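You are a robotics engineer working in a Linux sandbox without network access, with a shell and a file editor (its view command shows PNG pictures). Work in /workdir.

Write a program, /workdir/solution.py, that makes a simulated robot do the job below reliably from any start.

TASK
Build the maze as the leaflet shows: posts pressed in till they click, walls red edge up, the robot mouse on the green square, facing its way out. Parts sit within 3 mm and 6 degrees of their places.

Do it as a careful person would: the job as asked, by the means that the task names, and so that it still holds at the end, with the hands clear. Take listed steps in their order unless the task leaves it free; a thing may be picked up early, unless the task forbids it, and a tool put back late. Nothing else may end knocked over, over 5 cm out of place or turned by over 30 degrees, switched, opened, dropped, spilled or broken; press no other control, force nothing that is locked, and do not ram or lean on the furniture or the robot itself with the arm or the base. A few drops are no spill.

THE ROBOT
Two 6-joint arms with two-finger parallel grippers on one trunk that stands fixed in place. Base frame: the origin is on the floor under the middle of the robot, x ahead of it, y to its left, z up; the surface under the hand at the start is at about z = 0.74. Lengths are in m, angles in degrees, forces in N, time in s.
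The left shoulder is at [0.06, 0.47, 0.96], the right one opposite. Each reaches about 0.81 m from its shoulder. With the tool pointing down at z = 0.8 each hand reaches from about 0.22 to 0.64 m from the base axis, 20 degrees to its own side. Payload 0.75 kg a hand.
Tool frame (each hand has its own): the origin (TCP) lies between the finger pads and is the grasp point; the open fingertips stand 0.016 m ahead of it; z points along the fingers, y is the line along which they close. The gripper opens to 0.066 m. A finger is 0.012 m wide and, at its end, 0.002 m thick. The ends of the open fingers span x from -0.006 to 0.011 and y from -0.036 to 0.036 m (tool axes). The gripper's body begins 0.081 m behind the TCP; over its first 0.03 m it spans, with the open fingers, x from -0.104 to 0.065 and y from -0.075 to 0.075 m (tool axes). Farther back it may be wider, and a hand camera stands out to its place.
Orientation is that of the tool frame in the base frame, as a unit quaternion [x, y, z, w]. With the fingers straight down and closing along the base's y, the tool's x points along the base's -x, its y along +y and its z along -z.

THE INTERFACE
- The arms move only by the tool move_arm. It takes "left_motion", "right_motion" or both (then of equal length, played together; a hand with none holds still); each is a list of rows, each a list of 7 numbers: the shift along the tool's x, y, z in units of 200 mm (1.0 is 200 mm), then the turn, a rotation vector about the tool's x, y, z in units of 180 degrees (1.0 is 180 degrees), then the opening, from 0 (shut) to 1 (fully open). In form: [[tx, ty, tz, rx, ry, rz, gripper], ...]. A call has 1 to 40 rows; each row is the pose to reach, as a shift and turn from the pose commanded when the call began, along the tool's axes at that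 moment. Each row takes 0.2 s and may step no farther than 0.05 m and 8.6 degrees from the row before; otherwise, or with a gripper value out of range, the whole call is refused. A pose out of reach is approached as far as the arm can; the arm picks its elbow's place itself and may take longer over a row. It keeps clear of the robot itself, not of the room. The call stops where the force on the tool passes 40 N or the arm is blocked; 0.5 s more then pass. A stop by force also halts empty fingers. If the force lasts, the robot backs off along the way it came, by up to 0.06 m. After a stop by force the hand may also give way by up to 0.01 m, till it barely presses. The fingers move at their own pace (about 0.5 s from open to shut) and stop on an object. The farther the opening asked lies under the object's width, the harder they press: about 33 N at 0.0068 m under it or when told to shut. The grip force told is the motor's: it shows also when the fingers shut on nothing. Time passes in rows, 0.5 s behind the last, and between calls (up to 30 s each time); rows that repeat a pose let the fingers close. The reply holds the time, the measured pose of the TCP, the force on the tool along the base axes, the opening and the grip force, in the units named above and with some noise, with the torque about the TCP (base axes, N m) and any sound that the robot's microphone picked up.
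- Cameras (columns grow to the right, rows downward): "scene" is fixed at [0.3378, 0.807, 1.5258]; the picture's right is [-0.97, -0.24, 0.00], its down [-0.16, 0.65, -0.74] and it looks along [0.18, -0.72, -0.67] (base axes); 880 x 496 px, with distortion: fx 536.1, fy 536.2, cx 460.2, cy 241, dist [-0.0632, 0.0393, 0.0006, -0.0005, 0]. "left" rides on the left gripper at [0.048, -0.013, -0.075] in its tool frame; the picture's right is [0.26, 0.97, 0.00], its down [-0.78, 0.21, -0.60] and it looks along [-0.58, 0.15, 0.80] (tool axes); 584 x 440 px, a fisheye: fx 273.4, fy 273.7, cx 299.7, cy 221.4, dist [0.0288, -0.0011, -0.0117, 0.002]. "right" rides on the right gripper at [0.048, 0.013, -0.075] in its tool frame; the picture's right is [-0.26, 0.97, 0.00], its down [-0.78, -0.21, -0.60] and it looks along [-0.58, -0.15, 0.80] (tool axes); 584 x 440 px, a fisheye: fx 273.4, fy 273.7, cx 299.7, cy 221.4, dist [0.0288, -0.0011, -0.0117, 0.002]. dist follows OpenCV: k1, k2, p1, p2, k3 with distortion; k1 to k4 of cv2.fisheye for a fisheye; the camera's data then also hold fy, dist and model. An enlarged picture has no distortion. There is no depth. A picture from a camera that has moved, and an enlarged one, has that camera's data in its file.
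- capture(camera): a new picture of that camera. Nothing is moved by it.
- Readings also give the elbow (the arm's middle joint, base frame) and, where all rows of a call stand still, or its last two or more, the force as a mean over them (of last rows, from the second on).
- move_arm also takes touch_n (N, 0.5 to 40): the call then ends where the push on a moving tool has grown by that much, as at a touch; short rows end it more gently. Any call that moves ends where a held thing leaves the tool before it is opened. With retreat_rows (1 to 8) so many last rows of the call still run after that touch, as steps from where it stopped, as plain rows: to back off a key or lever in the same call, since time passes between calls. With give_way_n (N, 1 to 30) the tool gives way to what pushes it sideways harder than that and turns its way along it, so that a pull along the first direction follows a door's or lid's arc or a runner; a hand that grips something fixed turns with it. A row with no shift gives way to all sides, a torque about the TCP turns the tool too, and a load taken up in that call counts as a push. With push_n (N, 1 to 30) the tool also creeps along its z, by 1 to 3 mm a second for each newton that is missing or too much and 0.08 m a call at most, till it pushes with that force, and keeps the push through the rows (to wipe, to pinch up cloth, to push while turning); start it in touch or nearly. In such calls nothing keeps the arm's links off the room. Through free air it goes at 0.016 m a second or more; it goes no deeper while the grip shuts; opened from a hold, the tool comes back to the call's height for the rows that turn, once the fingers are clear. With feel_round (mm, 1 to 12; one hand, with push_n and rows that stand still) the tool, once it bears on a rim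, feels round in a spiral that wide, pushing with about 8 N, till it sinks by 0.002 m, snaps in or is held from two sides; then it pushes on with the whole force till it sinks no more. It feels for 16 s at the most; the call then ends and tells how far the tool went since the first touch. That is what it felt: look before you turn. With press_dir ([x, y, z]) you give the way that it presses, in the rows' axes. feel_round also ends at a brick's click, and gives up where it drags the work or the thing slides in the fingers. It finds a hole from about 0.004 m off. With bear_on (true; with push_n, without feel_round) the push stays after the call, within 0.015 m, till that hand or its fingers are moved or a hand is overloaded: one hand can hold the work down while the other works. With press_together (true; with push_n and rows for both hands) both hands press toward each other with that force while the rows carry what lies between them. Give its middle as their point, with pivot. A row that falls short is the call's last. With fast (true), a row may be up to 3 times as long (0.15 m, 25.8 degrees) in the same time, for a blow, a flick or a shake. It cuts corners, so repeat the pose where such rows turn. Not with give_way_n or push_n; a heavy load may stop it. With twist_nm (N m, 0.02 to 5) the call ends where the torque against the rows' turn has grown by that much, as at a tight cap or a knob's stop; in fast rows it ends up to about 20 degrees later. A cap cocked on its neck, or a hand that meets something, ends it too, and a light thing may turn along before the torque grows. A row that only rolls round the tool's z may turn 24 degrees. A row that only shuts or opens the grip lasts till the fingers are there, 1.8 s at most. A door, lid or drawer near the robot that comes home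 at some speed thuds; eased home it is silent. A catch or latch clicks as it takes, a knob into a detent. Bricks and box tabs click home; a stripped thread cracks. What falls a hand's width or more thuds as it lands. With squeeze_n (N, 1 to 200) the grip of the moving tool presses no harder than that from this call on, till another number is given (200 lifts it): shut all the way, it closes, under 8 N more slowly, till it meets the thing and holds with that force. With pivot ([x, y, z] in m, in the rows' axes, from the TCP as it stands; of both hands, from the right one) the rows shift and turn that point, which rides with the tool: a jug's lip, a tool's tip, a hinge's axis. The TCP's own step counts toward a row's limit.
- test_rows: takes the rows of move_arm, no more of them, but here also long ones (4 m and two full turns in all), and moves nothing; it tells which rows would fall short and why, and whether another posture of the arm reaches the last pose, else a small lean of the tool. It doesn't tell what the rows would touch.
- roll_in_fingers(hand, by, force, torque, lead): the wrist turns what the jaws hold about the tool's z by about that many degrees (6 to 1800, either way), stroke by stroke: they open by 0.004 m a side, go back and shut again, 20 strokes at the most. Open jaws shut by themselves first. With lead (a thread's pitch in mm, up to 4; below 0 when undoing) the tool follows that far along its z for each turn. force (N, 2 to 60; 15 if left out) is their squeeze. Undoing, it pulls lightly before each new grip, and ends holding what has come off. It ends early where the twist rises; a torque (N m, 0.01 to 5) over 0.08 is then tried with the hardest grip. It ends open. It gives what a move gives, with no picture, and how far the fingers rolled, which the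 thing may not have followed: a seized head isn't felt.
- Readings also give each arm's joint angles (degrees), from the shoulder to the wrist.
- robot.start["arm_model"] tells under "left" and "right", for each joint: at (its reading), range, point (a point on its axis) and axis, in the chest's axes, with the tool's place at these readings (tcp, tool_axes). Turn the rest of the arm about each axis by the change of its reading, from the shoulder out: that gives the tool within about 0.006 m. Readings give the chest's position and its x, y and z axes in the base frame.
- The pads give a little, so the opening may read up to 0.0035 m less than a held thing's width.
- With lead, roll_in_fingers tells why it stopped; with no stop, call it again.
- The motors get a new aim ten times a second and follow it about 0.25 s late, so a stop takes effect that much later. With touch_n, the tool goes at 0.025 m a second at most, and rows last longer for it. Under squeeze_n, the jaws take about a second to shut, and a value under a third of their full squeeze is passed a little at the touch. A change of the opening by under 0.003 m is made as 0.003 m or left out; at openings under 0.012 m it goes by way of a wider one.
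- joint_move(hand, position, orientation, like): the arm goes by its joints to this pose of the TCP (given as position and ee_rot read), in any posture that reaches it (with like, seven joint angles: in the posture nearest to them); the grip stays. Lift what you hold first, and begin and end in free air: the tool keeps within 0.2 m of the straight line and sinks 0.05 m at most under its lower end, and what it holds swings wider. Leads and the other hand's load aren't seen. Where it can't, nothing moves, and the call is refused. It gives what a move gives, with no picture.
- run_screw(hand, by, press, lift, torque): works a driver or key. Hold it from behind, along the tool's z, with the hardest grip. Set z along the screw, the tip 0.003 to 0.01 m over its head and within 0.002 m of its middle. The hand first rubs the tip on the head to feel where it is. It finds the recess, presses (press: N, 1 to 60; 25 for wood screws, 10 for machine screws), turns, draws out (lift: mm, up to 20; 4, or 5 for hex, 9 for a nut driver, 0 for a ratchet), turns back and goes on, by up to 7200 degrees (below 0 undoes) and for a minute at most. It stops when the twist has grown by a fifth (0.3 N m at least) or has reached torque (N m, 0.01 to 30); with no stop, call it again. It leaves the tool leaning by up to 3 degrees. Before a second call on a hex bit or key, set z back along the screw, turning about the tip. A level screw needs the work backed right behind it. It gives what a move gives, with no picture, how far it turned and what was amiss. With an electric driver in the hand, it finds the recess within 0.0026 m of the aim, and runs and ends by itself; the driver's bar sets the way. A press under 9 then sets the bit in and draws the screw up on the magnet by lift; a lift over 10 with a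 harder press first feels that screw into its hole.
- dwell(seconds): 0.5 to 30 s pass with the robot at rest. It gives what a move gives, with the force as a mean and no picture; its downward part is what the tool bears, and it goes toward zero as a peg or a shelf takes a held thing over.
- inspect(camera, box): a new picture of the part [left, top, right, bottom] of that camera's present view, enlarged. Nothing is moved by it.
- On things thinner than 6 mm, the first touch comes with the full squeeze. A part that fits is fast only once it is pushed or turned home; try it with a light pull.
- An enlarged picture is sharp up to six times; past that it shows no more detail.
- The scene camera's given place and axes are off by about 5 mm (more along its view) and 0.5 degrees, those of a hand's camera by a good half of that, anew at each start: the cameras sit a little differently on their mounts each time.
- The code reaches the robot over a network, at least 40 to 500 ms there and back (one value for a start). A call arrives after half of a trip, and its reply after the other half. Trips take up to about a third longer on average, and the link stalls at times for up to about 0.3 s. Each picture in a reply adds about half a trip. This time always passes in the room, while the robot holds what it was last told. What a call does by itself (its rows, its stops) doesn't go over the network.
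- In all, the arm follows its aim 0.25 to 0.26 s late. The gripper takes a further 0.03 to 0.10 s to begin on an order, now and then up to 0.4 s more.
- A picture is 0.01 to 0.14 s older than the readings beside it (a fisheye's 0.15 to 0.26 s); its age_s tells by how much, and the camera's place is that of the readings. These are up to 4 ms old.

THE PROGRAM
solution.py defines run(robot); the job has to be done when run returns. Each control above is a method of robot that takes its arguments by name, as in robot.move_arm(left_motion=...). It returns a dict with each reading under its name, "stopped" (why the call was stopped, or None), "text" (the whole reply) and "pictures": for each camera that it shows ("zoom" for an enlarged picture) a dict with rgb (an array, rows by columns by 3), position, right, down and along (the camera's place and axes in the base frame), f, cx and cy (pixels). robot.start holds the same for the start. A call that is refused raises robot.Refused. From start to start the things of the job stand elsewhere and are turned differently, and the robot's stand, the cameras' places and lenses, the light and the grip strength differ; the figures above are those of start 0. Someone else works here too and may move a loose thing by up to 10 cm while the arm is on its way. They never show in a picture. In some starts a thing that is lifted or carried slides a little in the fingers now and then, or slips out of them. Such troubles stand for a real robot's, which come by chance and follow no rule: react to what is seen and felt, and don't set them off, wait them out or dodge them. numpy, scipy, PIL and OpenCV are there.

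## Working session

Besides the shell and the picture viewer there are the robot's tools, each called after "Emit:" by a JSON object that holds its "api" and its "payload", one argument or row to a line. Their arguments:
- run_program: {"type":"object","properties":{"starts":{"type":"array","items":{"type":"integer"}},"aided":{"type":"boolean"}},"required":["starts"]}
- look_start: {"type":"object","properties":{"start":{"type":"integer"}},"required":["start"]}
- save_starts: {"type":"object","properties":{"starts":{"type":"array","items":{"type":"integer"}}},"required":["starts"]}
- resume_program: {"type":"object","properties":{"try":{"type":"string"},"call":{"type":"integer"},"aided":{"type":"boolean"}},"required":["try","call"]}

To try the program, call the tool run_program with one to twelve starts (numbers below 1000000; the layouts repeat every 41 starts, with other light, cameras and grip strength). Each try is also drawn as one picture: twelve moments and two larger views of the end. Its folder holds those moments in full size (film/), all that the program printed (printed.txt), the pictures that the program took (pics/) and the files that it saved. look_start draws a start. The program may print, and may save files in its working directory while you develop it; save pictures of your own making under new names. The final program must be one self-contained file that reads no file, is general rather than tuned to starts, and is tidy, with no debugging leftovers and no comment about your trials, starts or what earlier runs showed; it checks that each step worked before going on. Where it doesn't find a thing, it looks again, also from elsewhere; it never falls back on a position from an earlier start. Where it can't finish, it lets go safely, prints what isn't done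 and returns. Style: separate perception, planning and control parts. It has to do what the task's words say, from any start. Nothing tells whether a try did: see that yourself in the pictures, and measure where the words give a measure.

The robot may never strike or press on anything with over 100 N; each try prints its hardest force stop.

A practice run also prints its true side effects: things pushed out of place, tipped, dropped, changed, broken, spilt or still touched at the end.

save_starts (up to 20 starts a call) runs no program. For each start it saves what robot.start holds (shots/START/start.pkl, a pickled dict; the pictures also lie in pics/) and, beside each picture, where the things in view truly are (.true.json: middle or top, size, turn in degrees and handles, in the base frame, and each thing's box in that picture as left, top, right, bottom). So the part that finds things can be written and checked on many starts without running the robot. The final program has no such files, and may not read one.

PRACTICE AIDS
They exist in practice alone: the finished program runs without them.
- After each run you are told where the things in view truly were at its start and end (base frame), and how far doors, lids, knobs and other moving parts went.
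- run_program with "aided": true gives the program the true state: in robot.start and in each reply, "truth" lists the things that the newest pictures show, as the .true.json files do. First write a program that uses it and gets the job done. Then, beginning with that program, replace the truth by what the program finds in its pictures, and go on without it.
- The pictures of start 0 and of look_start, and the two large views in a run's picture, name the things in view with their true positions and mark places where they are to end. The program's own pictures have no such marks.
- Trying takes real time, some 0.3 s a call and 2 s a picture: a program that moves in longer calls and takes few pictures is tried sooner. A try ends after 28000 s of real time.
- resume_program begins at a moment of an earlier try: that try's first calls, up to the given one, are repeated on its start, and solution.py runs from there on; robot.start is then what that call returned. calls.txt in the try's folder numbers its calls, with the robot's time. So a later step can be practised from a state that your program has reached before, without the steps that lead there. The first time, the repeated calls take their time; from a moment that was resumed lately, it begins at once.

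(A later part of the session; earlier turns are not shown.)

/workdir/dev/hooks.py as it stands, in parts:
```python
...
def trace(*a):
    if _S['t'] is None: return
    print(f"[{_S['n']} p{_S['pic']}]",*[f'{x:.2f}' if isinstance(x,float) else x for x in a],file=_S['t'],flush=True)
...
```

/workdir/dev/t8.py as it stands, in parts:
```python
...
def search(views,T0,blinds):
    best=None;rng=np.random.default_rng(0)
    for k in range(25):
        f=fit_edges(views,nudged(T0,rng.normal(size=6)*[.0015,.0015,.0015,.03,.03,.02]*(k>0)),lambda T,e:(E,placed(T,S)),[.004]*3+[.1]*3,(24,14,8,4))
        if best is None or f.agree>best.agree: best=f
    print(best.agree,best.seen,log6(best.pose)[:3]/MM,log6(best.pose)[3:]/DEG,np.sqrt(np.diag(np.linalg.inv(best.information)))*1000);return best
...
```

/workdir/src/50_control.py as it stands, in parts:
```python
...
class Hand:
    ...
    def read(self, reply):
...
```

```bash
cd /workdir && cat > dev/s5.py <<'E'
import sys,re,glob,numpy as np
np.set_printoptions(suppress=True,precision=1,linewidth=220)
rows=[]
for d in sorted(sum([glob.glob(f'/workdir/runs/{int(a):03d}_*') for a in sys.argv[1:]],[])):
    try: L=open(d+'/trace.txt').read().split('\n')
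    except: continue
    cur=None;put=None;td=None;n=0
    for l in L:
        m=re.search(r'== PUT (\w+) (\w+) \[(.*?)\] (\w) lean (\S+) hd (\S+)',l)
        if m: put=m.groups();n=0
        m=re.search(r'(examine|both) .*TRUE d \[(.*?)\] dyaw (\S+) tilt (\S+)',l)
        if m: td=(np.array(m[2].split(),float),float(m[3]),m[4])
        m=re.search(r'feel \[(.*?)\] \[(.*?)\] \[(.*?)\]',l)
        if m:
            if cur is None: cur=dict(d=d.split('/')[-1],put=put,td=td,miss=[],call=l.split()[0],n=n);n+=1
            cur['miss'].append(np.array(m[2].split(),float))
        elif cur and ('sink' in l or 'draw' in l):
            cur['ok']='sink' in l;rows.append(cur);cur=None
for kind in('post','beacon','wall'):
    R=[r for r in rows if r['put'][0]==kind]
    print(kind,len(R),'ok',sum(r['ok'] for r in R),'first',sum(r['ok'] for r in R if r['n']==0),'/',sum(r['n']==0 for r in R))
    for r in R:
        if not r['ok']:
            print('  ',r['d'],r['call'],r['put'][2:],r['td'],' '.join(f"({m[0]:.1f},{m[1]:.1f},{m[2]:.1f})" for m in r['miss']))
R=[r for r in rows if r['put'][0]=='post' and r['ok']]
D=np.array([r['td'][0] for r in R]);print('post ok true d mean',D.mean(0),'sd',D.std(0));print('steps',np.bincount([len(r['miss']) for r in R]))
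E
python3 dev/s5.py 55 56 57 58 59 60 61 62 | cut -c1-250
```

```text
post 296 ok 222 first 189 / 233
   056_start16 [220 ('-45.  -90.    1.5', 'r', '39', '92') (array([-0.7, -0.2, -0.5]), 2.2, '1/0.3') (-0.5,0.0,-0.2) (1.1,-0.6,-1.5) (1.4,-1.0,-1.7) (1.5,-1.0,-1.4) (2.1,-1.1,-1.6)
   056_start16 [231 ('-45.  -90.    1.5', 'r', '39', '92') (array([-0.2, -0.2,  0. ]), 3.0, '2/2.0') (-1.3,-0.0,-0.5) (0.4,-0.0,-0.7) (1.2,-0.5,-0.8) (2.5,-1.7,-1.0) (2.5,-1.7,-1.0)
   056_start16 [243 ('-45.  -90.    1.5', 'r', '39', '92') (array([-0.7,  0.3, -0.4]), 2.4, '1/0.5') (-0.0,0.8,0.0) (1.2,-0.2,-1.4) (1.2,-0.2,-1.4) (1.3,-0.3,-1.5) (1.4,-0.2,-1.4)
   057_start8 [360 ('-45.    0.    1.5', 'l', '40', '-90') (array([ 0.2, -1.3, -0.3]), 0.9, '0/0.4') (-0.8,-0.2,-0.0) (0.5,-0.1,-0.2) (0.7,0.1,-0.3) (1.0,0.5,-0.4) (2.3,0.9,-0.6)
   057_start8 [371 ('-45.    0.    1.5', 'l', '40', '-90') (array([-0.1, -1.9, -0.4]), 0.5, '2/1.6') (-0.1,0.4,-0.2) (0.4,1.3,-0.6) (1.3,1.4,-1.0) (1.5,1.3,-1.0) (2.7,0.9,-0.6)
   057_start8 [386 ('-45.    0.    1.5', 'l', '40', '-90') (array([-0.2, -1.3, -0.6]), 0.7, '1/0.2') (-0.1,-0.4,0.4) (1.7,-0.1,0.4) (3.7,0.5,0.4)
   058_start14 [251 ('-45.    0.    1.5', 'l', '40', '-90') (array([-0.1, -0.2, -0.8]), 0.7, '0/0.1') (-0.6,1.0,-1.1) (-0.1,1.2,-1.4) (0.7,1.7,-1.3) (1.3,1.3,-1.2) (2.9,0.9,-1.1) (3.4,0.7,-1.0)
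   058_start14 [265 ('-45.    0.    1.5', 'l', '40', '-90') (array([ 0.1, -0. , -0.7]), 0.1, '0/0.2') (-1.3,-0.2,-0.3) (0.2,0.3,-1.1) (0.3,0.4,-1.1) (0.9,0.7,-0.9) (0.9,0.6,-0.9) (2.0,0.1,-0.8)
   059_start1 [91 ('-45.    0.    1.5', 'l', '40', '-90') (array([ 0.4, -0.9, -0.4]), 0.2, '0/0.2') (-1.2,0.5,-1.3) (-0.6,1.4,-1.7) (-0.4,1.4,-1.6) (0.9,0.8,-1.4) (1.9,0.4,-1.2) (3.3,-0.4,-1.2)
   059_start1 [108 ('-45.    0.    1.5', 'l', '40', '-90') (array([ 0. , -0.3, -0. ]), 0.3, '1/0.6') (-0.5,0.2,-1.5) (-0.4,0.3,-1.6) (-0.3,0.3,-1.6) (-0.3,0.3,-1.6) (1.8,-1.2,-1.2)
   059_start1 [128 ('-45.    0.    1.5', 'l', '48', '-88') (array([ 0. , -0.9, -0.7]), 1.2, '1/0.1') (0.7,1.3,0.9) (0.5,1.5,0.2) (0.7,1.4,0.1) (1.1,1.3,0.1)
   059_start1 [141 ('-45.    0.    1.5', 'l', '48', '-88') (array([ 0.2, -0.4, -0.3]), 1.0, '1/0.9') (-0.9,1.4,-0.1) (-1.0,1.4,-1.6) (-0.9,1.5,-1.6) (-0.6,1.4,-1.6) (-0.6,1.4,-1.6) (0.1,1.0,-1.4) (1.1,0.3,-1.2)
   059_start1 [267 ('-45.    0.    1.5', 'l', '40', '-89') (array([ 0.1, -0.4, -0.5]), 0.2, '0/0.3') (-1.6,-1.5,-0.2) (0.5,-1.5,-0.1) (1.7,-1.1,-0.0) (3.2,-0.5,0.2)
   059_start1 [382 ('-45.    0.    1.5', 'l', '40', '-89') (array([-0. , -1. , -0.9]), 0.1, '0/0.3') (-1.5,0.2,-0.7) (-1.4,0.2,-0.9) (-1.1,0.6,-1.0) (-0.1,1.0,-1.1) (0.7,0.6,-1.2) (1.1,0.4,-1.2) (2.0,-0.3,-1.2)
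   059_start1 [400 ('-45.    0.    1.5', 'l', '40', '-89') (array([-0.1, -0.9, -0.6]), 0.3, '1/0.3') (-0.3,1.9,0.1) (0.2,1.9,0.1) (1.0,1.8,-0.1) (2.1,1.8,-0.0) (2.9,2.2,-0.1)
   059_start1 [414 ('-45.    0.    1.5', 'l', '40', '-89') (array([ 0.4, -0.5, -0.3]), 0.8, '1/0.6') (0.3,1.2,0.1) (2.0,0.9,0.1) (2.8,0.9,0.1)
   059_start13 [203 ('-45.    0.    1.5', 'l', '40', '-87') (array([-0.1, -0.9, -1. ]), 0.8, '0/0.3') (-0.8,0.2,-0.5) (-0.4,0.9,-0.7) (0.3,1.4,-1.2) (0.3,1.5,-1.3) (1.3,1.2,-1.2) (1.7,1.1,-1.2)
   059_start13 [318 ('-45.    0.    1.5', 'l', '39', '-90') (array([-0.3, -0.9, -0.6]), 0.8, '1/0.2') (-0.3,0.1,-0.1) (0.6,-0.0,-0.0) (1.9,0.9,-0.2) (2.3,1.0,-0.2) (3.6,1.1,0.0)
   059_start13 [329 ('-45.    0.    1.5', 'l', '39', '-90') (array([ 0.3, -0.3, -0.3]), 0.2, '0/0.1') (-1.1,-0.1,-0.1) (-0.1,-0.3,0.1) (1.0,-0.1,-0.1) (1.1,-0.1,-0.1) (2.1,0.8,-0.1) (3.5,0.9,0.0)
   059_start13 [344 ('-45.    0.    1.5', 'l', '39', '-90') (array([ 0.3, -0.5, -0.3]), -0.1, '0/0.5') (-0.2,1.1,-0.9) (-0.1,1.0,-1.4) (0.0,1.0,-1.4) (0.1,1.1,-1.4) (0.9,0.9,-1.3)
   059_start13 [355 ('-45.    0.    1.5', 'l', '39', '-90') (array([ 0. , -0.5, -0.1]), -0.1, '2/1.3') (-1.5,0.1,0.1) (-0.5,1.3,-0.0) (-0.3,2.7,-1.4) (-0.1,3.0,-1.4) (0.6,3.1,-1.4) (1.1,2.8,-1.4) (1.7,2.3,-1.4)
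   059_start2 [97 ('-45.    0.    1.5', 'l', '40', '-89') (array([ 0.5, -1.1, -0.3]), 0.1, '0/0.4') (0.1,1.1,-2.1) (0.4,1.1,-2.1) (0.4,1.1,-2.1) (1.5,0.7,-1.9) (1.6,0.6,-1.8)
   059_start2 [330 ('-45.    0.    1.5', 'l', '40', '-89') (array([-0.1, -1.1, -0.5]), -0.1, '1/0.6') (-0.4,0.2,-0.7) (0.1,0.4,-1.1) (0.9,0.8,-1.3) (1.7,1.1,-1.1) (2.1,1.1,-1.0)
   059_start2 [342 ('-45.    0.    1.5', 'l', '40', '-89') (array([ 0.5, -0.6, -0.5]), 0.3, '2/1.7') (-2.3,-0.2,-0.3) (-1.1,-0.3,-0.2) (-0.9,-0.1,-0.3) (0.4,1.2,-1.1) (0.5,1.3,-1.1) (0.8,1.4,-1.2) (0.7,1.4,-1.2) (0.9,1.2,-1.1)
   059_start5 [96 ('-45.    0.    1.5', 'l', '41', '-88') (array([-0.3, -0.6, -0.8]), 1.0, '1/0.2') (-0.9,-1.3,0.1) (-0.5,-1.3,0.1) (0.8,-0.9,-0.8) (1.1,-0.1,-2.3) (1.1,0.1,-2.4) (1.5,-0.1,-2.3) (2.2,-0.2,-2.4)
   059_start5 [109 ('-45.    0.    1.5', 'l', '41', '-88') (array([-0.4, -0.7, -0.5]), 0.7, '2/0.8') (-0.5,-0.3,0.0) (0.2,-0.4,-0.6) (0.6,-0.4,-0.9) (1.2,0.0,-1.2) (1.6,-0.0,-1.1) (2.0,0.2,-1.1)
   059_start5 [307 ('45.  90.   1.5', 'l', '40', '2') (array([0.7, 0.4, 0.1]), 0.7, '1/0.6') (-1.0,-0.8,-0.9) (0.2,-0.9,-1.6) (1.3,-0.8,-1.2) (2.1,-0.6,-1.4) (3.0,-0.6,-1.2)
   059_start7 [121 (' 45.  -90.    1.5', 'r', '39', '1') (array([ 1.1,  0.3, -0.1]), 0.2, '1/0.5') (-0.9,-1.2,0.1) (-0.6,0.2,-1.3) (-0.3,0.6,-1.4) (-0.2,0.5,-1.4) (0.6,0.4,-1.6) (2.1,-0.4,-1.3) (2.1,-0.5,-1.2)
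   059_start7 [139 (' 45.  -90.    1.5', 'r', '39', '1') (array([ 0.7,  0.3, -1. ]), 0.4, '1/0.9') (0.8,0.3,0.1) (0.8,0.2,0.0) (2.7,0.3,0.6) (3.8,0.9,0.2)
   059_start7 [150 (' 45.  -90.    1.5', 'r', '39', '1') (array([ 0.5,  0.4, -0. ]), 0.0, '1/0.5') (-1.1,-0.2,0.1) (-0.1,0.1,-0.3) (0.3,0.4,-0.2) (1.6,0.4,-0.3) (1.7,0.5,-0.3) (3.0,0.5,-0.3)
   059_start7 [204 ('45.   0.   1.5', 'l', '40', '-46') (array([ 0.2, -0.6, -0.4]), -0.6, '0/0.1') (0.2,1.7,2.2) (-0.4,1.7,0.3) (1.1,1.6,0.2) (2.9,1.5,0.3)
   059_start7 [323 ('45.  90.   1.5', 'l', '40', '-0') (array([ 0.1,  0. , -0.7]), -3.0, '0/0.1') (0.1,2.0,0.5) (1.5,1.8,0.2) (3.3,1.4,0.4)
   059_start7 [335 ('45.  90.   1.5', 'l', '40', '-0') (array([ 0.5, -0.5, -0.1]), -3.3, '0/0.1') (-0.8,1.2,0.1) (0.6,1.0,0.2) (1.9,0.4,0.1) (2.1,0.3,0.1) (3.6,-0.1,0.2)
   059_start9 [195 ('-45.    0.    1.5', 'l', '40', '-89') (array([ 0.4, -0.5, -0.5]), 0.6, '0/0.7') (-0.1,-0.9,-0.2) (1.9,-0.7,-0.2) (3.9,0.1,-0.0)
   059_start9 [305 ('-45.    0.    1.5', 'l', '40', '-88') (array([-0. , -0.1, -0.8]), 0.4, '0/0.4') (-1.2,0.3,-1.1) (-0.6,0.3,-1.6) (0.1,1.0,-1.8) (0.4,0.9,-1.7) (1.6,0.0,-1.6) (2.5,-0.4,-1.4)
   060_start11 [157 ('45.   0.   1.5', 'l', '45', '-45') (array([ 0.2, -0.2, -0.1]), 0.0, '0/0.4') (-0.8,-0.8,0.1) (0.9,0.3,-1.4) (1.2,0.3,-1.4) (1.7,-0.1,-1.2) (3.7,-0.2,-1.1)
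   060_start11 [240 ('-45.  -90.    1.5', 'r', '35', '-2') (array([ 1.4,  0.1, -0.4]), -0.5, '0/0.2') (-0.3,-0.8,0.0) (-0.4,-0.8,-0.1) (0.6,0.2,-0.7) (0.8,0.5,-1.1) (0.9,0.4,-1.1) (1.3,0.3,-1.1)
   060_start11 [324 ('-45.    0.    1.5', 'l', '40', '-88') (array([-0.3, -0.4, -0.6]), 0.5, '0/0.2') (0.4,-0.8,0.1) (1.4,0.2,-0.6) (1.5,0.3,-0.6) (1.4,0.2,-0.6) (1.5,0.1,-0.8)
   060_start2 [123 (' 45.  -90.    1.5', 'r', '40', '-4') (array([-0.1, -0.5,  0.1]), -0.5, '0/0.4') (-0.7,-0.1,-0.1) (-0.1,-0.1,-0.5) (-0.3,0.8,-1.1) (-0.1,1.2,-1.3) (0.3,1.1,-1.1) (1.3,1.2,-0.6) (2.4,1.1,-0.4)
   060_start2 [210 ('-45.    0.    1.5', 'l', '40', '-88') (array([-0.4, -0.7, -0.1]), 0.3, '0/0.3') (-0.9,-0.1,-0.3) (0.3,1.1,-1.6) (0.5,1.3,-1.6) (1.1,1.1,-1.5) (2.1,0.7,-1.6) (2.2,0.7,-1.6)
   060_start2 [222 ('-45.    0.    1.5', 'l', '40', '-88') (array([ 0.3, -1.1, -0.7]), -0.1, '2/1.8') (-0.8,0.5,-0.0) (-0.8,0.5,-1.0) (-0.7,0.6,-1.1) (-0.4,0.6,-1.4) (-0.3,0.6,-1.4) (1.1,1.2,-1.1) (1.2,1.1,-1.1)
   060_start2 [338 ('-45.    0.    1.5', 'l', '40', '-88') (array([ 0.3, -0.5, -1. ]), -0.1, '0/0.4') (-0.7,-0.7,-0.4) (0.9,-0.7,-0.5) (2.1,-0.5,-0.5) (3.2,-0.3,-0.4)
   060_start2 [348 ('-45.    0.    1.5', 'l', '40', '-88') (array([-0.3, -1.1, -0.5]), 0.6, '1/0.3') (-1.8,-0.7,-0.2) (-1.2,-1.0,-0.2) (-0.2,-1.3,-0.5) (1.9,-1.2,-0.5) (2.9,-0.9,-0.4) (4.1,-0.7,-0.3)
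   061_start0 [225 ('-45.  -90.    1.5', 'r', '42', '-4') (array([ 0.4,  0.4, -0.1]), 0.1, '0/0.1') (0.5,-0.8,0.7) (1.9,-0.2,0.6) (2.5,-0.0,0.6) (3.5,0.3,0.5)
   061_start0 [302 ('-45.    0.    1.5', 'l', '39', '-88') (array([ 0.3, -0.2, -0. ]), 0.1, '1/0.4') (-1.0,0.8,-0.3) (0.2,1.0,-1.6) (0.5,1.1,-1.6) (1.3,1.7,-1.4) (1.7,1.7,-1.4) (2.8,1.0,-1.3)
   061_start10 [299 ('-45.    0.    1.5', 'l', '40', '-90') (array([-0.4, -0.5, -0.4]), 0.7, '0/0.3') (-0.8,0.1,0.3) (0.1,0.3,-0.4) (0.4,1.1,-1.0) (0.7,1.4,-1.2) (1.2,1.3,-1.1) (1.6,1.2,-1.1) (2.4,0.7,-1.2)
   061_start12 [334 ('-45.   90.    1.5', 'l', '20', '0') (array([ 1.2, -0.3, -1.3]), 0.5, '0/0.3') (-0.8,-0.4,-0.5) (-0.5,-0.5,-0.8) (-0.4,-0.4,-0.9) (-0.3,-0.3,-0.9) (0.5,-0.1,-0.8)
   061_start15 [224 ('-45.  -90.    1.5', 'r', '40', '90') (array([-0.3,  0.3,  0.2]), 2.9, '1/0.6') (-1.4,0.6,-0.5) (-0.4,0.6,-0.4) (0.6,0.4,-0.6) (2.0,0.3,-0.5) (3.7,0.6,-0.7)
   061_start15 [235 ('-45.  -90.    1.5', 'r', '40', '90') (array([-0.4,  0.5,  0.1]), 2.9, '1/0.3') (-1.3,-1.2,-0.7) (-0.8,-1.1,-0.8) (0.4,-1.9,-1.2) (1.3,-2.6,-1.4) (1.4,-2.5,-1.4) (2.3,-2.1,-1.1)
   061_start15 [249 ('-45.  -90.    1.5', 'r', '40', '90') (array([-0.1,  0.3, -0.4]), 2.9, '2/1.4') (-1.6,0.3,-0.3) (-0.1,-0.2,-1.0) (0.3,-0.9,-1.4) (0.7,-1.2,-1.5) (0.7,-1.1,-1.5) (1.3,-0.9,-1.5)
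   061_start15 [264 ('-45.  -90.    1.5', 'r', '40', '90') (array([-0.3,  0.1, -0.1]), 2.4, '1/1.0') (-1.3,0.3,-0.5) (-1.0,0.3,-0.7) (0.4,-1.5,-1.8) (0.4,-1.5,-1.9) (0.8,-1.4,-1.8) (1.5,-1.2,-1.6) (1.8,-1.2,-1.7)
   061_start15 [283 ('-45.  -90.    1.5', 'r', '44', '94') (array([-0.6, -0. , -0.3]), 3.9, '1/0.1') (-1.2,0.3,-1.0) (-0.1,-1.0,-1.7) (0.5,-1.9,-2.0) (0.7,-1.8,-2.0) (2.1,-1.0,-1.8) (2.6,-0.8,-1.7)
   061_start15 [297 ('-45.  -90.    1.5', 'r', '44', '94') (array([-0.3,  0.1, -0.2]), 3.0, '0/0.3') (-1.0,-0.5,-0.6) (1.2,-1.0,-0.7) (3.0,-1.1,-0.9)
   061_start15 [345 ('45.  90.   1.5', 'l', '40', '1') (array([ 0.6,  0. , -0.3]), -0.4, '0/0.7') (-0.6,-0.8,-0.3) (-0.4,-0.9,-0.5) (1.5,-0.9,-0.7) (2.4,-0.6,-0.4) (3.0,-0.6,-0.6)
   061_start3 [192 ('-45.    0.    1.5', 'l', '39', '-90') (array([ 0.3, -0.5, -0.6]), 0.2, '1/0.8') (-0.8,0.6,-1.0) (-0.3,0.7,-1.1) (1.2,1.0,-1.1) (1.9,0.5,-1.0) (2.8,-0.2,-1.0)
   061_start8 [121 (' 45.  -90.    1.5', 'r', '45', '-3') (array([ 0.2, -0.5, -0.2]), -0.2, '0/0.4') (-1.5,-0.3,-0.0) (-1.2,-0.4,-0.0) (0.1,1.0,-1.1) (0.2,1.1,-1.1) (1.6,0.8,-1.0) (3.5,0.5,-0.7)
   061_start8 [311 ('-45.    0.    1.5', 'l', '40', '-91') (array([-0. , -0.8, -0.7]), 1.1, '0/0.2') (-0.8,-0.7,0.4) (0.5,-0.9,0.5) (1.7,-0.8,0.4) (2.9,-0.7,0.5) (4.5,-0.4,0.3)
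   062_start10 [194 ('-45.    0.    1.5', 'l', '40', '-90') (array([-0.1, -0.8, -0.7]), 0.2, '0/0.3') (-0.9,0.1,-0.0) (0.3,0.9,-1.0) (0.7,1.6,-1.2) (1.9,1.4,-1.2) (2.8,0.9,-0.8) (3.3,0.7,-0.7)
   062_start14 [95 ('-45.    0.    1.5', 'l', '40', '-89') (array([-0.4, -0.6, -0.8]), 0.7, '1/0.4') (-1.2,0.1,-0.2) (0.1,0.3,-0.5) (1.0,0.7,-0.7) (2.1,0.8,-0.7) (3.3,0.5,-0.6)
   062_start14 [111 ('-45.    0.    1.5', 'l', '43', '-89') (array([-0.4, -0.3,  0.1]), 0.2, '0/0.0') (-1.0,-0.1,-0.4) (-0.3,-0.0,-0.8) (1.1,1.1,-1.4) (1.4,0.9,-1.4) (1.6,0.8,-1.4) (3.5,0.1,-1.2)
   062_start14 [260 ('-45.  -90.    1.5', 'r', '39', '89') (array([-0. ,  0.8,  0.2]), 3.1, '1/0.3') (-0.4,-0.4,-0.4) (0.5,-0.3,-0.7) (0.6,-0.3,-0.7) (1.3,-0.3,-0.9) (1.5,-0.1,-0.9)
   062_start14 [271 ('-45.  -90.    1.5', 'r', '39', '89') (array([-0.2,  0.6, -0.1]), 3.1, '1/1.8') (-0.6,0.5,0.4) (0.8,-0.6,-0.5) (1.1,-1.1,-0.8) (2.3,-0.8,-0.6) (3.0,0.1,-0.6)
   062_start14 [288 ('-45.  -90.    1.5', 'r', '43', '92') (array([-0.4,  0.3, -0.3]), 2.5, '0/0.5') (-0.6,0.8,0.6) (0.8,-0.4,-0.6) (0.7,-0.4,-0.6) (1.0,-0.2,-0.6) (1.8,0.5,-0.4)
   062_start14 [302 ('-45.  -90.    1.5', 'r', '43', '92') (array([-0.5,  1.2, -0.7]), 1.5, '1/0.4') (-1.3,-0.2,0.8) (-0.1,-0.3,0.1) (-0.0,-0.4,-0.1) (0.8,-1.3,-0.3) (0.8,-1.4,-0.3) (1.1,-1.1,-0.3)
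   062_start18 [220 ('-45.  -90.    1.5', 'r', '40', '91') (array([ 0.4,  0.8, -0.1]), -0.9, '1/0.2') (-1.4,0.1,-1.2) (-0.4,-0.6,-1.5) (-0.2,-0.7,-1.5) (1.0,-0.5,-1.5) (1.9,-0.4,-1.1) (2.5,0.1,-1.3)
   062_start18 [234 ('-45.  -90.    1.5', 'r', '40', '91') (array([ 0.5,  0.7, -0.9]), -1.0, '0/0.1') (-0.1,-0.2,-0.4) (2.2,-0.8,-0.1) (5.0,-1.4,-0.2)
   062_start18 [243 ('-45.  -90.    1.5', 'r', '40', '91') (array([-0.1,  0.6, -0.5]), -0.2, '0/0.2') (-1.0,0.3,-1.3) (-0.6,0.2,-1.8) (-0.5,0.2,-1.8) (-0.3,0.2,-1.8) (0.7,0.7,-1.7) (1.4,1.3,-1.8) (1.6,1.4,-1.7)
   062_start18 [259 ('-45.  -90.    1.5', 'r', '47', '-2') (array([ 1. , -0.2, -0.2]), -0.5, '1/0.6') (-0.7,-0.6,-0.8) (-0.0,-0.5,-1.1) (1.1,-0.4,-1.3) (1.4,-0.3,-1.3) (2.4,0.1,-1.3)
   062_start18 [287 ('-45.    0.    1.5', 'r', '58', '94') (array([-0.7, -2. ,  1.1]), 3.4, '7/1.0') (-1.4,0.1,-2.4) (-0.5,0.3,-2.5) (0.7,-0.3,-2.6) (2.0,0.4,-2.4) (3.2,1.1,-2.2)
   062_start18 [298 ('-45.    0.    1.5', 'r', '58', '94') (array([-0.2, -2. ,  1.4]), 4.0, '8/0.7') (-1.6,-0.0,-1.7) (-0.9,-0.1,-2.5) (-0.2,-0.3,-2.3) (0.9,-0.2,-2.2) (1.9,0.1,-2.1) (2.8,0.8,-2.3) (3.7,1.5,-1.7)
   062_start18 [311 ('-45.    0.    1.5', 'r', '58', '94') (array([-0.6, -2.1,  0.8]), 3.9, '8/0.4') (-1.6,0.3,-0.5) (-0.8,0.2,-1.6) (0.6,-0.2,-2.0) (1.7,-0.2,-2.0) (3.0,0.1,-2.0)
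   062_start19 [121 (' 45.  -90.    1.5', 'r', '38', '0') (array([ 0.5,  0.3, -0.8]), -0.9, '0/0.1') (-1.3,-0.1,-0.3) (-0.3,0.5,-1.6) (-0.3,0.5,-1.6) (0.6,0.8,-1.9) (1.2,0.4,-1.6) (1.3,0.4,-1.6)
   062_start19 [236 ('-45.  -90.    1.5', 'r', '39', '91') (array([ 0.5,  0.5, -1. ]), -0.2, '0/0.3') (0.3,0.7,-0.0) (2.4,1.1,-0.2) (4.5,0.6,-0.2)
   062_start19 [245 ('-45.  -90.    1.5', 'r', '39', '91') (array([0.4, 1.1, 0.1]), -1.1, '1/0.3') (-1.2,-0.6,-0.9) (-1.0,-0.7,-0.9) (-0.0,-0.9,-1.2) (0.7,-0.8,-1.1) (1.4,-0.6,-1.2) (1.9,-0.3,-1.0)
beacon 27 ok 16 first 16 / 25
   058_start3 [932 (' 90.  -45.    5.5', 'r', '46', '30') (array([ 0.3, -0. , -0.5]), 1.5, '2/1.0') (-1.4,-0.5,0.6) (-0.3,-0.4,0.7) (0.3,0.4,-0.8) (0.6,0.5,-1.5) (0.9,0.9,-3.7)
   059_start1 [746 (' 90.35 -44.65   5.48', 'r', '47', '44') (array([ 0.1,  0.4, -0.8]), 5.9, '6/3.4') (-0.7,-1.7,0.5) (-0.5,-1.6,0.4) (1.0,-1.4,0.4) (1.5,-1.3,0.3) (3.1,-0.8,0.1)
   059_start1 [759 (' 90.35 -44.65   5.48', 'r', '47', '44') (array([-0.4, -0.2,  0.3]), 5.4, '5/3.4') (-1.8,-0.2,-0.2) (-0.6,-0.6,-1.2) (0.0,-0.2,-2.0) (0.1,-0.0,-2.3) (0.3,-0.7,-4.8)
   060_start2 [676 (' 90.  -45.    5.5', 'r', '45', '29') (array([ 0.4,  0.4, -0.9]), 5.3, '3/0.1') (-0.5,0.2,0.1) (0.6,0.1,-2.2) (1.2,0.2,-4.8)
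   060_start5 [703 (' 90. -45.   4.', 'r', '44', '30') (array([ 0.3,  0.7, -1. ]), 7.3, '4/0.8') (-1.4,-1.5,0.1) (-1.2,-1.4,0.1) (0.1,-0.3,-1.2) (0.3,-0.2,-1.4) (0.8,0.3,-5.5)
   061_start0 [650 (' 90.  -45.    1.5', 'r', '43', '33') (array([-0.4,  0. ,  0.2]), -5.9, '3/1.2') (-0.1,1.9,-0.4) (1.1,1.5,-0.4) (3.0,1.4,-0.6) (4.3,1.2,-0.9)
   061_start12 [653 (' 90.49 -45.     5.48', 'r', '53', '15') (array([-0. , -0.2, -0.4]), -7.3, '7/4.9') (-1.6,-1.2,-0.7) (-0.3,0.1,-1.6) (0.0,0.4,-3.8)
   061_start17 [626 (' 90.42 -44.76   5.48', 'r', '49', '29') (array([-0.7,  0. ,  0.1]), -5.7, '5/2.8') (0.1,-1.2,-0.6) (0.2,0.4,-5.4)
   061_start3 [669 (' 90.42 -44.76   5.48', 'r', '48', '30') (array([ 0. ,  0. , -0.5]), 5.3, '6/3.2') (-0.5,0.5,0.0) (0.7,-0.1,-1.3) (1.9,-0.2,-1.6) (3.3,-0.4,-1.8)
   061_start3 [683 (' 90.42 -44.76   5.48', 'r', '48', '30') (array([-0.5, -0.3, -0.4]), 3.4, '6/4.4') (-1.5,-0.5,-0.2) (0.4,0.1,-0.5) (1.2,0.0,-0.5) (1.7,-0.2,-0.7) (3.6,-0.1,-0.9)
   061_start3 [701 (' 90.47 -44.87   5.48', 'r', '55', '16') (array([-0.7, -0.3, -0.3]), 1.0, '7/4.7') (-1.3,0.1,-0.2) (-0.1,-0.2,-1.4) (0.4,-0.3,-2.2) (1.2,0.0,-4.8)
wall 228 ok 155 first 127 / 159
   056_start16 [398 (' 45. 135.  20.', 'l', '40', '-89') (array([-0. ,  1.5,  0.4]), -0.1, '0/0.7') (-0.9,0.2,-1.0) (1.1,0.8,-0.8) (3.1,0.9,-0.9)
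   057_start8 [715 (' 45.73 -45.    31.04', 'r', '40', '80') (array([-0.8, -1.5,  0.2]), -0.5, '7/6.9') (-1.2,-0.5,0.5) (0.9,-0.6,0.7) (2.3,-0.4,1.0) (3.0,-0.1,-0.4)
   057_start8 [727 (' 45.73 -45.    31.04', 'r', '40', '80') (array([-0.6, -1.2,  0.9]), 0.3, '8/7.5') (-1.1,-0.0,1.0) (-0.4,-0.1,1.0) (-0.3,-0.0,1.1) (1.5,0.3,1.0) (3.7,-1.4,0.1)
   058_start14 [476 (' 45. 135.  20.', 'l', '40', '-90') (array([-0.5,  1.3, -0.1]), 0.0, '0/0.5') (-2.4,0.8,-1.2) (-2.4,0.8,-1.2) (-2.3,0.8,-1.2) (-2.2,0.9,-1.1) (-2.1,0.6,-1.0) (-2.0,0.6,-1.0) (-1.4,0.9,-0.9)
   058_start14 [734 ('90.    1.25 31.13', 'r', '50', '11') (array([-1.4,  1.3,  0.3]), 2.0, '13/12.1') (0.1,2.0,1.9) (1.8,2.5,0.4) (3.2,1.8,0.5)
   058_start14 [743 ('90.    1.25 31.13', 'r', '50', '11') (array([-2.1,  1.6,  1.1]), 1.9, '14/12.3') (-1.5,0.1,1.7) (-0.2,0.4,1.5) (-0.0,0.2,1.5) (0.7,-0.3,1.5) (1.2,-0.4,-0.3) (1.6,-0.4,-0.4)
   058_start14 [758 ('90.    1.25 31.13', 'r', '50', '11') (array([-1.7,  1.5,  1.2]), 2.5, '14/12.3') (1.3,2.5,1.6) (3.1,2.8,0.4)
   058_start14 [769 ('90.    1.25 31.13', 'r', '50', '11') (array([-2.6,  2.1,  0.6]), 2.1, '14/12.4') (-0.7,1.4,1.4) (0.7,1.2,1.7) (1.8,0.6,1.6) (1.9,-0.4,-0.7) (2.5,-0.5,-0.8) (3.1,0.3,-1.0)
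   058_start14 [787 ('90.  0. 10.', 'r', '52', '5') (array([-39.5,   1.3,   0.7]), 2.7, '3/0.3') (-1.2,0.9,-0.1) (0.7,1.0,0.1) (2.0,1.4,0.2) (3.0,1.6,0.0)
   058_start14 [797 ('90.  0. 10.', 'r', '52', '5') (array([-40.2,   2.5,   1. ]), 2.9, '3/0.2') (-1.2,0.8,-0.1) (-0.9,0.8,-0.0) (-0.9,0.7,-0.0) (1.2,1.6,-0.1) (1.8,1.6,-0.1) (3.0,2.0,0.1)
   058_start14 [812 ('90.  0. 10.', 'r', '52', '5') (array([-40.5,   2. ,   0.9]), 2.7, '3/0.1') (-0.7,1.7,-0.3) (1.5,2.2,0.0) (2.3,2.1,-0.1) (3.4,2.6,0.1)
   058_start14 [828 ('90.  0. 10.', 'r', '51', '5') (array([-44.4,   2.4,   1.3]), 2.3, '3/0.2') (-0.8,2.4,-0.4) (0.4,2.5,-0.1) (2.1,2.7,-0.1) (3.7,3.3,0.1)
   058_start14 [841 ('90.  0. 10.', 'r', '51', '5') (array([-44.6,   1.7,   1. ]), 1.9, '3/0.1') (-1.4,1.6,-0.3) (0.1,2.1,-0.1) (0.7,2.1,-0.1) (1.2,2.0,-0.1) (2.4,2.2,-0.0)
   058_start14 [855 ('90.  0. 10.', 'r', '51', '5') (array([-43.4,   1.8,   1. ]), 2.1, '4/0.7') (-1.0,2.8,-0.2) (0.5,2.9,-0.2) (1.0,2.9,-0.2) (3.0,3.2,-0.1) (3.7,3.3,0.1)
   058_start14 [869 ('90.  0. 10.', 'r', '51', '5') (array([-42.4,   2.2,   1. ]), 2.7, '3/0.3') (-2.5,-1.5,-0.5) (-2.4,-1.5,-0.4) (-1.4,-1.1,-0.1) (-1.4,-1.0,-0.1) (0.3,-0.0,-0.2) (0.5,-0.0,-0.1) (1.0,0.3,-0.2) (1.2,0.4,-0.2)
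   058_start14 [883 ('90.  0. 10.', 'r', '51', '5') (array([-42.7,   2.1,   1.9]), 2.1, '3/0.2') (-1.7,-0.1,-0.2) (-0.6,0.3,-0.4) (0.8,0.6,-0.2) (2.6,2.2,-0.6) (3.9,2.3,-0.3)
   058_start14 [896 ('90.  0. 10.', 'r', '51', '5') (array([-42.5,   2.5,   1.3]), 1.9, '3/0.1') (-1.0,0.3,-0.5) (-0.2,0.2,-0.4) (1.7,1.6,-0.4) (2.6,1.9,-0.3) (3.5,2.4,-0.5)
   058_start14 [910 ('90.  0. 10.', 'r', '51', '5') (array([-42. ,   2.4,   0.9]), 2.0, '3/0.3') (0.1,2.0,-0.0) (0.7,2.3,-0.2) (1.8,2.8,-0.0) (2.4,2.8,0.0)
   058_start14 [999 (' 45.42 -45.    31.01', 'r', '40', '83') (array([-0.7, -2.3,  0.9]), 0.1, '4/3.7') (-0.3,0.8,0.4) (0.9,0.4,0.6) (1.9,0.0,0.7) (2.2,0.1,0.7) (3.3,-0.3,0.5)
   058_start14 [1010 (' 45.42 -45.    31.01', 'r', '40', '83') (array([-0.3, -2.7,  1. ]), -0.1, '5/4.3') (-1.1,-0.1,0.7) (0.7,-0.3,0.8) (1.7,-0.5,0.8) (3.2,-1.1,0.0)
   058_start16 [534 ('-45.  45.   0.', 'l', '45', '-90') (array([0.5, 0.5, 0.4]), 0.3, '0/0.2') (-0.8,0.5,-0.1) (1.1,0.8,0.1) (2.1,0.9,-0.0) (3.2,1.2,0.1)
   058_start16 [695 ('90.    1.04 31.09', 'r', '56', '12') (array([-1.7,  1.9,  1.1]), 3.1, '11/9.7') (-1.8,0.8,0.0) (-1.2,0.7,0.1) (-0.5,0.7,0.1) (0.2,-0.0,-1.3) (0.3,-0.3,-1.6) (1.1,-0.1,-2.0) (1.4,-0.3,-2.1) (2.4,1.0,-2.0)
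   058_start16 [730 ('90.    1.04 31.09', 'r', '56', '12') (array([-1.6,  2.2,  1.4]), 2.2, '11/9.4') (-0.1,1.7,1.7) (1.2,2.1,0.6) (1.3,2.0,0.6) (2.8,1.7,1.1)
   058_start3 [777 (' 45.73 -45.    31.04', 'r', '39', '81') (array([ 0.4, -0.8, -0. ]), 0.2, '8/7.2') (-1.6,0.2,1.1) (0.5,-0.5,1.1) (1.3,-0.7,1.1) (3.0,-0.9,0.2)
   059_start1 [496 (' 45. 135.  20.', 'l', '45', '-91') (array([-0.1,  0.8, -0.2]), 0.2, '0/0.4') (-0.4,2.6,-0.2) (0.9,2.7,-0.1) (2.9,2.6,-0.2) (4.0,2.7,0.1)
   059_start1 [683 ('  0. -90.   0.', 'r', '24', '7') (array([0.2, 0.3, 0.5]), -0.1, '0/0.3') (0.6,-0.3,0.9) (2.0,-0.3,0.1) (3.5,-0.2,0.2)
   059_start2 [433 (' 45. 135.  20.', 'l', '35', '-91') (array([ 0.1,  0.7, -0.2]), 0.1, '0/0.4') (-1.3,-1.1,-0.7) (-1.1,-1.0,-0.8) (0.1,-0.7,-0.8) (1.3,-0.7,-1.0) (2.2,-0.5,-1.1) (3.2,-0.3,-1.1)
   059_start4 [390 (' 45. 135.  10.', 'l', '34', '-90') (array([ 0.4,  0.8, -0.1]), 0.1, '0/0.2') (-1.4,0.9,0.0) (0.0,0.9,0.1) (0.8,0.7,0.2) (1.5,0.6,0.2) (2.4,0.5,0.2)
   059_start5 [620 ('  0. -90.   0.', 'r', '37', '-1') (array([-1.9, -0.7, -3.1]), -1.9, '4/1.6') (-0.1,-1.0,-0.2) (0.0,-0.7,-0.2) (1.6,0.5,-0.0) (2.0,0.8,-0.1) (2.2,1.1,-0.2)
   059_start5 [680 ('  0. -90.   0.', 'r', '42', '1') (array([-1.2,  0.5,  0.2]), 0.2, '1/1.1') (-1.1,0.4,-0.8) (0.5,0.4,-0.8) (1.0,0.7,-0.8) (1.3,1.4,-0.9) (1.5,1.6,-0.9)
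   059_start7 [612 ('90.    1.25 31.13', 'r', '55', '8') (array([-2.2,  0.6,  1.3]), 2.0, '13/12.1') (0.4,2.4,0.9) (1.6,2.2,0.5) (2.8,2.2,-0.5) (3.5,0.0,-1.3) (3.8,0.6,-1.4)
   059_start7 [624 ('90.    1.25 31.13', 'r', '55', '8') (array([-2.4,  1.2,  1. ]), 2.0, '13/12.2') (-1.4,0.3,1.3) (-0.7,0.2,1.2) (-0.5,0.2,1.1) (0.7,0.9,1.5) (1.1,1.1,1.4) (2.3,1.5,-0.1)
   060_start5 [440 (' 45. 135.  20.', 'l', '40', '-88') (array([0.9, 1.4, 0.1]), 0.8, '1/0.7') (-0.2,0.2,0.0) (0.8,0.4,0.1) (2.8,1.1,0.2) (3.9,1.4,-0.1)
   060_start5 [456 (' 45. 135.  20.', 'l', '40', '-88') (array([0.5, 0.5, 0.1]), 0.5, '1/1.1') (-1.1,1.1,-1.1) (-0.5,1.0,-1.0) (1.0,1.1,-1.2) (1.5,1.1,-1.3) (2.2,0.8,-0.9)
   060_start5 [470 (' 45. 135.  20.', 'l', '40', '-88') (array([ 1.2,  0.9, -0.7]), 0.5, '0/0.6') (-1.0,0.2,0.6) (1.1,0.7,0.9) (2.5,0.1,0.8) (3.4,0.5,0.8)
   061_start10 [500 ('-45.  45.  20.', 'l', '34', '-91') (array([ 1.1,  1.5, -2. ]), 0.6, '1/0.0') (1.2,-5.5,2.2) (3.8,-4.8,1.8)
   061_start10 [513 ('-45.  45.  20.', 'l', '34', '-91') (array([ 0.7,  0.6, -0.2]), 0.5, '1/1.6') (-0.8,-4.8,1.0) (0.7,-4.5,0.9) (1.1,-4.4,0.8) (1.5,-4.4,1.1) (2.3,-4.9,0.6)
   061_start10 [530 ('-45.  45.  20.', 'l', '34', '-91') (array([0.3, 0.6, 0.3]), 0.4, '1/1.2') (-0.3,-2.6,0.7) (1.0,-2.5,0.5) (1.9,-2.5,0.6) (3.0,-2.4,0.6) (3.9,-2.5,0.4)
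   061_start10 [547 ('-45.  45.  20.', 'l', '34', '-91') (array([ 0.7,  1.3, -0.5]), 0.7, '0/1.0') (-0.5,-4.6,0.6) (-0.3,-4.6,0.6) (1.2,-4.4,0.7) (2.8,-4.1,0.5) (3.5,-4.1,0.5)
   061_start10 [563 ('-45.  45.  20.', 'l', '34', '-91') (array([-0.2,  0.6, -0.1]), 0.1, '1/0.4') (0.1,-5.1,1.0) (2.1,-4.4,0.9) (2.7,-3.8,0.8)
   061_start10 [578 ('-45.  45.  20.', 'l', '34', '-91') (array([ 0.7,  0.4, -0.6]), 0.1, '1/0.7') (-0.2,-1.3,1.0) (1.7,-1.0,1.1) (2.2,-0.7,0.8) (3.1,0.6,0.9)
   061_start10 [594 ('-45.  45.  20.', 'l', '34', '-90') (array([0.4, 0.2, 0.3]), 0.3, '1/0.4') (0.8,-2.5,1.3) (2.2,-2.6,1.4) (2.4,-2.5,1.4)
   061_start10 [609 ('-45.  45.  20.', 'l', '34', '-90') (array([ 0.7,  1. , -0.3]), 0.4, '2/0.6') (0.6,-5.6,1.6) (1.2,-5.1,1.2) (2.2,-3.6,1.0) (2.3,-3.4,0.8)
   061_start10 [624 ('-45.  45.  20.', 'l', '34', '-90') (array([ 1. ,  0.8, -0.7]), 0.3, '1/0.8') (0.2,-4.9,1.3) (1.3,-4.0,1.5) (2.7,-4.3,1.4) (4.1,-3.9,1.0)
   061_start10 [640 ('-45.  45.  20.', 'l', '34', '-90') (array([ 0.4,  0.9, -0.8]), 0.3, '1/0.3') (1.2,-2.0,1.5) (2.3,-2.0,1.4) (2.5,-1.8,1.3)
   061_start10 [708 ('-90.  90.   0.', 'l', '14', '-3') (array([-0.7, -0.3,  0.3]), 0.2, '0/0.5') (-1.3,-3.6,-0.8) (-0.6,-3.5,-0.8) (0.3,-3.6,-0.8) (1.3,-3.3,-0.8) (2.0,-3.6,-0.6) (2.3,-3.6,-0.8)
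   061_start10 [723 ('-90.  90.   0.', 'l', '14', '-3') (array([-0.6,  0.6,  0.1]), 0.6, '1/0.4') (-0.2,-4.2,-1.1) (1.2,-4.0,-1.0) (2.5,-4.3,-1.1) (2.6,-4.3,-1.1)
   061_start10 [736 ('-90.  90.   0.', 'l', '14', '-3') (array([-0.2,  0.2,  0.7]), 0.6, '1/0.2') (-1.4,-3.7,-1.0) (0.2,-3.6,-1.0) (1.5,-3.5,-0.8) (1.5,-3.5,-0.8) (1.8,-3.8,-0.9)
   061_start10 [750 ('-90.  90.   0.', 'l', '14', '-3') (array([-0.3,  0.1,  0.2]), -0.3, '1/0.4') (-1.4,-3.9,-0.7) (0.2,-4.2,-0.7) (1.0,-4.2,-0.7) (1.8,-4.0,-0.6) (2.5,-3.9,-0.9)
   061_start10 [764 ('-90.  90.   0.', 'l', '14', '-3') (array([-0.6, -0.3,  0.3]), 0.7, '1/0.3') (-0.1,-3.8,-0.7) (0.2,-3.7,-0.7) (2.1,-4.0,-0.6) (2.7,-3.9,-0.6)
   061_start10 [864 ('  0. -90.  20.', 'r', '39', '1') (array([-2.4,  0.6,  0.8]), 0.1, '1/0.1') (-1.2,1.3,-0.3) (-0.2,1.0,-0.4) (0.8,1.4,-0.3) (2.5,1.6,-0.6) (3.2,1.6,-0.6)
   061_start10 [876 ('  0. -90.  20.', 'r', '39', '1') (array([-2.1,  1.1,  1.1]), 0.1, '0/0.2') (-1.1,0.2,-0.7) (0.2,0.5,-0.6) (1.5,0.7,-0.2) (3.2,0.8,-0.4)
   061_start10 [889 ('  0. -90.  20.', 'r', '39', '1') (array([-2.1,  1. ,  1. ]), 0.2, '0/0.2') (-0.9,-0.8,-0.6) (0.6,-0.4,-0.2) (2.2,-0.1,-0.5) (3.2,-0.7,-0.3)
   061_start10 [899 ('  0. -90.  20.', 'r', '39', '1') (array([-2.7, -0.5, -0.3]), -1.6, '2/0.8') (-1.2,-0.1,-0.4) (0.9,0.4,-0.2) (2.2,0.7,-0.4) (3.4,1.2,-0.2)
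   061_start10 [912 ('  0. -90.  20.', 'r', '39', '1') (array([-2.5,  0.8,  0.3]), 0.3, '1/0.3') (-0.8,0.7,-0.6) (0.4,1.0,-0.4) (1.2,1.0,-0.4) (2.5,1.4,-0.5) (3.9,1.4,-0.3)
   061_start12 [444 ('-45.  45.  10.', 'r', '40', '91') (array([ 1. , -1. , -0.1]), -0.1, '2/0.4') (-1.1,0.1,-0.5) (-0.6,0.1,-0.5) (0.2,-0.4,-0.2) (0.8,-0.2,-0.1) (0.9,0.8,-2.6) (1.1,1.0,-2.7) (1.3,0.7,-2.7) (1.5,0.7,-2.6)
   061_start15 [511 (' 45. 135.  20.', 'l', '35', '-91') (array([ 1.6,  0.7, -0.3]), 0.8, '1/0.8') (-0.3,0.3,1.6) (1.6,0.7,1.6) (3.5,1.0,1.6)
   061_start15 [532 (' 45. 135.  20.', 'l', '39', '-90') (array([ 1.5,  1. , -0.1]), 0.8, '1/0.6') (0.9,1.5,0.9) (2.2,1.5,0.5) (2.8,1.5,0.6)
   061_start15 [544 (' 45. 135.  20.', 'l', '39', '-90') (array([ 0.9,  0.3, -0.2]), 0.7, '1/0.8') (-2.1,0.4,-0.4) (-1.5,-0.8,-0.3) (-1.2,-0.8,-0.4) (-1.2,-0.8,-0.4) (-1.1,-1.2,-0.3) (-0.7,-1.1,-0.3)
   061_start15 [559 (' 45. 135.  20.', 'l', '39', '-90') (array([ 1.3,  0.7, -0.9]), 0.8, '2/0.9') (-0.7,0.8,0.9) (0.7,0.6,0.8) (1.4,0.5,0.8) (1.9,0.3,0.8) (2.1,-0.5,0.9)
   061_start15 [616 ('-45.  45.  20.', 'r', '40', '90') (array([ 0.5,  0.1, -0.1]), -0.1, '1/0.8') (-0.9,1.7,-0.5) (0.4,1.3,-0.2) (0.9,1.3,-0.2) (1.5,1.1,-0.5) (3.3,0.5,-0.7)
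   061_start15 [633 ('-45.  45.  20.', 'r', '40', '90') (array([ 0.6, -0.3, -0.2]), 0.0, '1/1.0') (-0.9,1.0,-0.7) (-0.7,0.9,-1.1) (-0.6,0.8,-1.5) (1.5,0.4,-1.7) (2.5,-0.2,-1.5) (4.4,0.3,-1.4)
   061_start3 [520 ('90.   -1.25 31.13', 'l', '50', '-11') (array([-0.1, -0.3,  0.1]), -0.2, '13/12.3') (1.0,-2.7,2.2) (1.6,-2.6,2.2) (2.4,-1.4,-0.9) (2.5,-1.4,-1.0) (2.9,-2.4,-1.6) (3.0,-2.4,-1.6)
   061_start3 [581 (' 46.04 -45.    31.09', 'r', '39', '79') (array([ 0.3,  0. , -0.4]), -0.0, '10/10.0') (0.4,-1.8,1.7) (2.6,-1.9,0.7) (4.5,-1.4,0.8)
   062_start14 [498 ('-45.  45.  20.', 'r', '40', '91') (array([ 0. , -0.1, -0.3]), -0.2, '0/0.8') (-0.9,-1.3,1.4) (1.4,-1.7,1.5) (2.3,-1.7,1.5) (3.3,-1.7,1.4)
   062_start14 [620 (' 45.42 -45.    31.01', 'r', '40', '83') (array([ 1.3, -0.9, -0.9]), -0.4, '4/4.4') (-1.1,0.4,2.2) (0.1,0.5,2.2) (0.3,0.3,2.2) (1.1,-0.3,2.3) (2.0,-0.3,2.1)
   062_start14 [635 (' 45.42 -45.    31.01', 'r', '40', '83') (array([ 0.5, -0.1, -0.1]), -0.4, '5/4.5') (-1.7,-0.3,0.7) (-0.1,-0.5,0.8) (0.4,-0.3,0.1) (1.1,-0.2,-1.5) (1.6,0.3,-1.9) (1.6,0.3,-1.9) (2.3,-0.1,-2.0)
   062_start19 [433 (' 45. 135.  10.', 'l', '35', '-88') (array([ 0.4,  1.3, -0.3]), 0.4, '0/1.2') (-1.4,0.3,0.7) (-0.8,0.4,0.7) (0.4,0.3,0.5) (1.0,0.3,0.5) (1.9,-0.0,0.6) (2.4,0.6,0.6)
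   062_start19 [449 (' 45. 135.  10.', 'l', '35', '-88') (array([ 0.8,  1.9, -0.8]), 0.0, '1/0.9') (-0.6,0.8,0.4) (-0.3,0.8,0.4) (1.7,0.8,0.5) (2.7,0.8,0.4) (3.0,1.1,0.3)
   062_start19 [464 (' 45. 135.  10.', 'l', '35', '-88') (array([ 0.8,  1.4, -0.3]), 1.1, '2/0.2') (-1.6,-0.2,-0.2) (0.1,0.2,-0.3) (0.8,0.1,-0.2) (1.1,0.5,-0.3) (2.6,1.2,-0.6)
   062_start19 [515 ('-45.  45.  20.', 'r', '44', '89') (array([ 0.5, -0.8, -0.2]), -0.0, '1/0.8') (-1.7,-0.8,-0.1) (0.5,-1.1,-0.2) (0.9,-0.2,-2.2) (1.1,-0.1,-2.3) (1.2,-0.2,-2.3) (1.6,-0.2,-2.5)
   062_start19 [531 ('-45.  45.  20.', 'r', '44', '89') (array([ 0.7, -0.3, -0.5]), -0.2, '1/0.2') (-0.3,-0.4,-0.4) (0.9,-0.1,-2.4) (1.1,-0.2,-2.5) (1.3,-0.3,-2.6) (1.8,-0.5,-2.6)
   062_start19 [633 ('90.    1.25 31.13', 'r', '55', '9') (array([ 0.1,  0.5, -0.5]), -0.7, '12/11.2') (-1.7,-1.2,-0.4) (-1.3,-1.2,-0.3) (-0.9,-1.0,-0.6) (-0.3,-0.6,-1.8) (-0.1,-0.5,-1.7) (-0.0,-0.4,-1.8) (0.2,0.0,-1.9) (0.9,1.1,-1.8)
post ok true d mean [ 0.3 -0.2 -0.4] sd [0.4 0.5 0.4]
steps [ 0  4 98 82 29  3  4  1  1]
```

```bash
cd /workdir && cat dev/e12.py | head -60; grep -n "def hole" -A14 src/40_plan.py; grep -n "class Place" -A14 src/40_plan.py
```

```text
def run(robot):
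    b=restore(robot,'/workdir/runs/038_start0/state_83.pkl')
    hand=b.hands[0];part=b.load(hand)
    foot=np.array([0,0,-PEG])
    for hp in((2,1),):
        place=hole(grid(*hp))
        w=ways_to_put(hand,POST,place,b.scene.solids(part),inv(part.held)[None],np.array([part.width]))
        stop=w.parts[0];trace('==',hp,describe(hand,w.tools[0]))
        mouth=grid(*hp)
        out=unit((mouth-apply(hand.model.base,hand.chain.points[1]))*[1,1,0]);side=np.cross(EZ,out);B=np.array([out,side,EZ])
        for r,t,fr in((-3,0,5),(0,2,5),(0,-2,5),(2,0,5),(0,2,8),(0,-2,8),(2,2,8),(2,-2,8)):
            b.reach(hand,raised(stop,25.5*MM)@inv(part.held),rest=3)
            b.examine(hand,part)
            point=apply(part.held,foot);land=mouth+(r*out+t*side)*MM
            m=lambda:B@(apply(hand.tool,point)-mouth)/MM
            hand.settle(point,land+3*MM*EZ,0.6*MM,1.5*MM,5)
            trace('trial',r,t,fr,'start',m());c=hand.reply['clock']
            rep=robot.move_arm(left_motion=[[0,0,0,0,0,0,0]]*3,push_n=4,feel_round=fr,press_dir=(-hand.tool[2,:3]).tolist())
            hand.read(rep);trace('RESULT',m(),B@hand.force,rep['clock']-c,rep.get('heard'))
            up=hand.tool[2,:3]/0.2
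            hand.read(robot.move_arm(left_motion=[list(up*z*MM)+[0,0,0,0] for z in(10,20,30,40,50)]))
            trace('up',m(),hand.width)
            hand.jump(hand.told)
61:def hole(point, kind):
62-    """A peg slides in by itself once it is in the hole, a round one even if it leans."""
63-    stops = [(pose(1.5 * MM * EZ), 0.0), (pose(4 * MM * EZ), 1.5)]
64-    if kind is BEACON:
65-        stops += [(tilted(5.5, angle * EY, -7), 2 + (angle / 5) ** 2) for angle in (-10, -7, -4, 0, 4, 7, 10)]
66-    return Place(pose(point), kind.peg, stops)
67-
68-
69-def slots(T):
70-    """A wall slides home by itself, so it may be let go early, even a little tilted."""
71-    stops = [(pose(height * MM * EZ), height / 30) for height in (0, 10, 20, 28)]
72-    stops += [(tilted(31, angle * EX, 6), 1.5 + (angle / 6) ** 2) for angle in (-12, -10, -7, -4, 4, 7, 10, 12)]
73-    return Place(T, HEIGHT, stops)
74-
75-
43:class Place:
44-    """Where a part may be put.
45-
46-    The part meets its seat when it is still entry above T.  Each stop is a
47-    pose, seen from T, in which it may be let go, with the cost of doing so.
48-    Where there is no seat, it has to be let go within the tolerance.
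49-    """
50-
51-    def __init__(self, T, entry=0.0, stops=(), tolerance=10 * MM):
52-        self.pose, self.entry, self.tolerance = T, entry, tolerance
53-        self.stops = stops or [(np.eye(4), 0.0)]
54-
55-
56-def tilted(height, tilt, pivot):
57-    """A part raised by some millimetres and tilted by some degrees about a point on its axis."""
```

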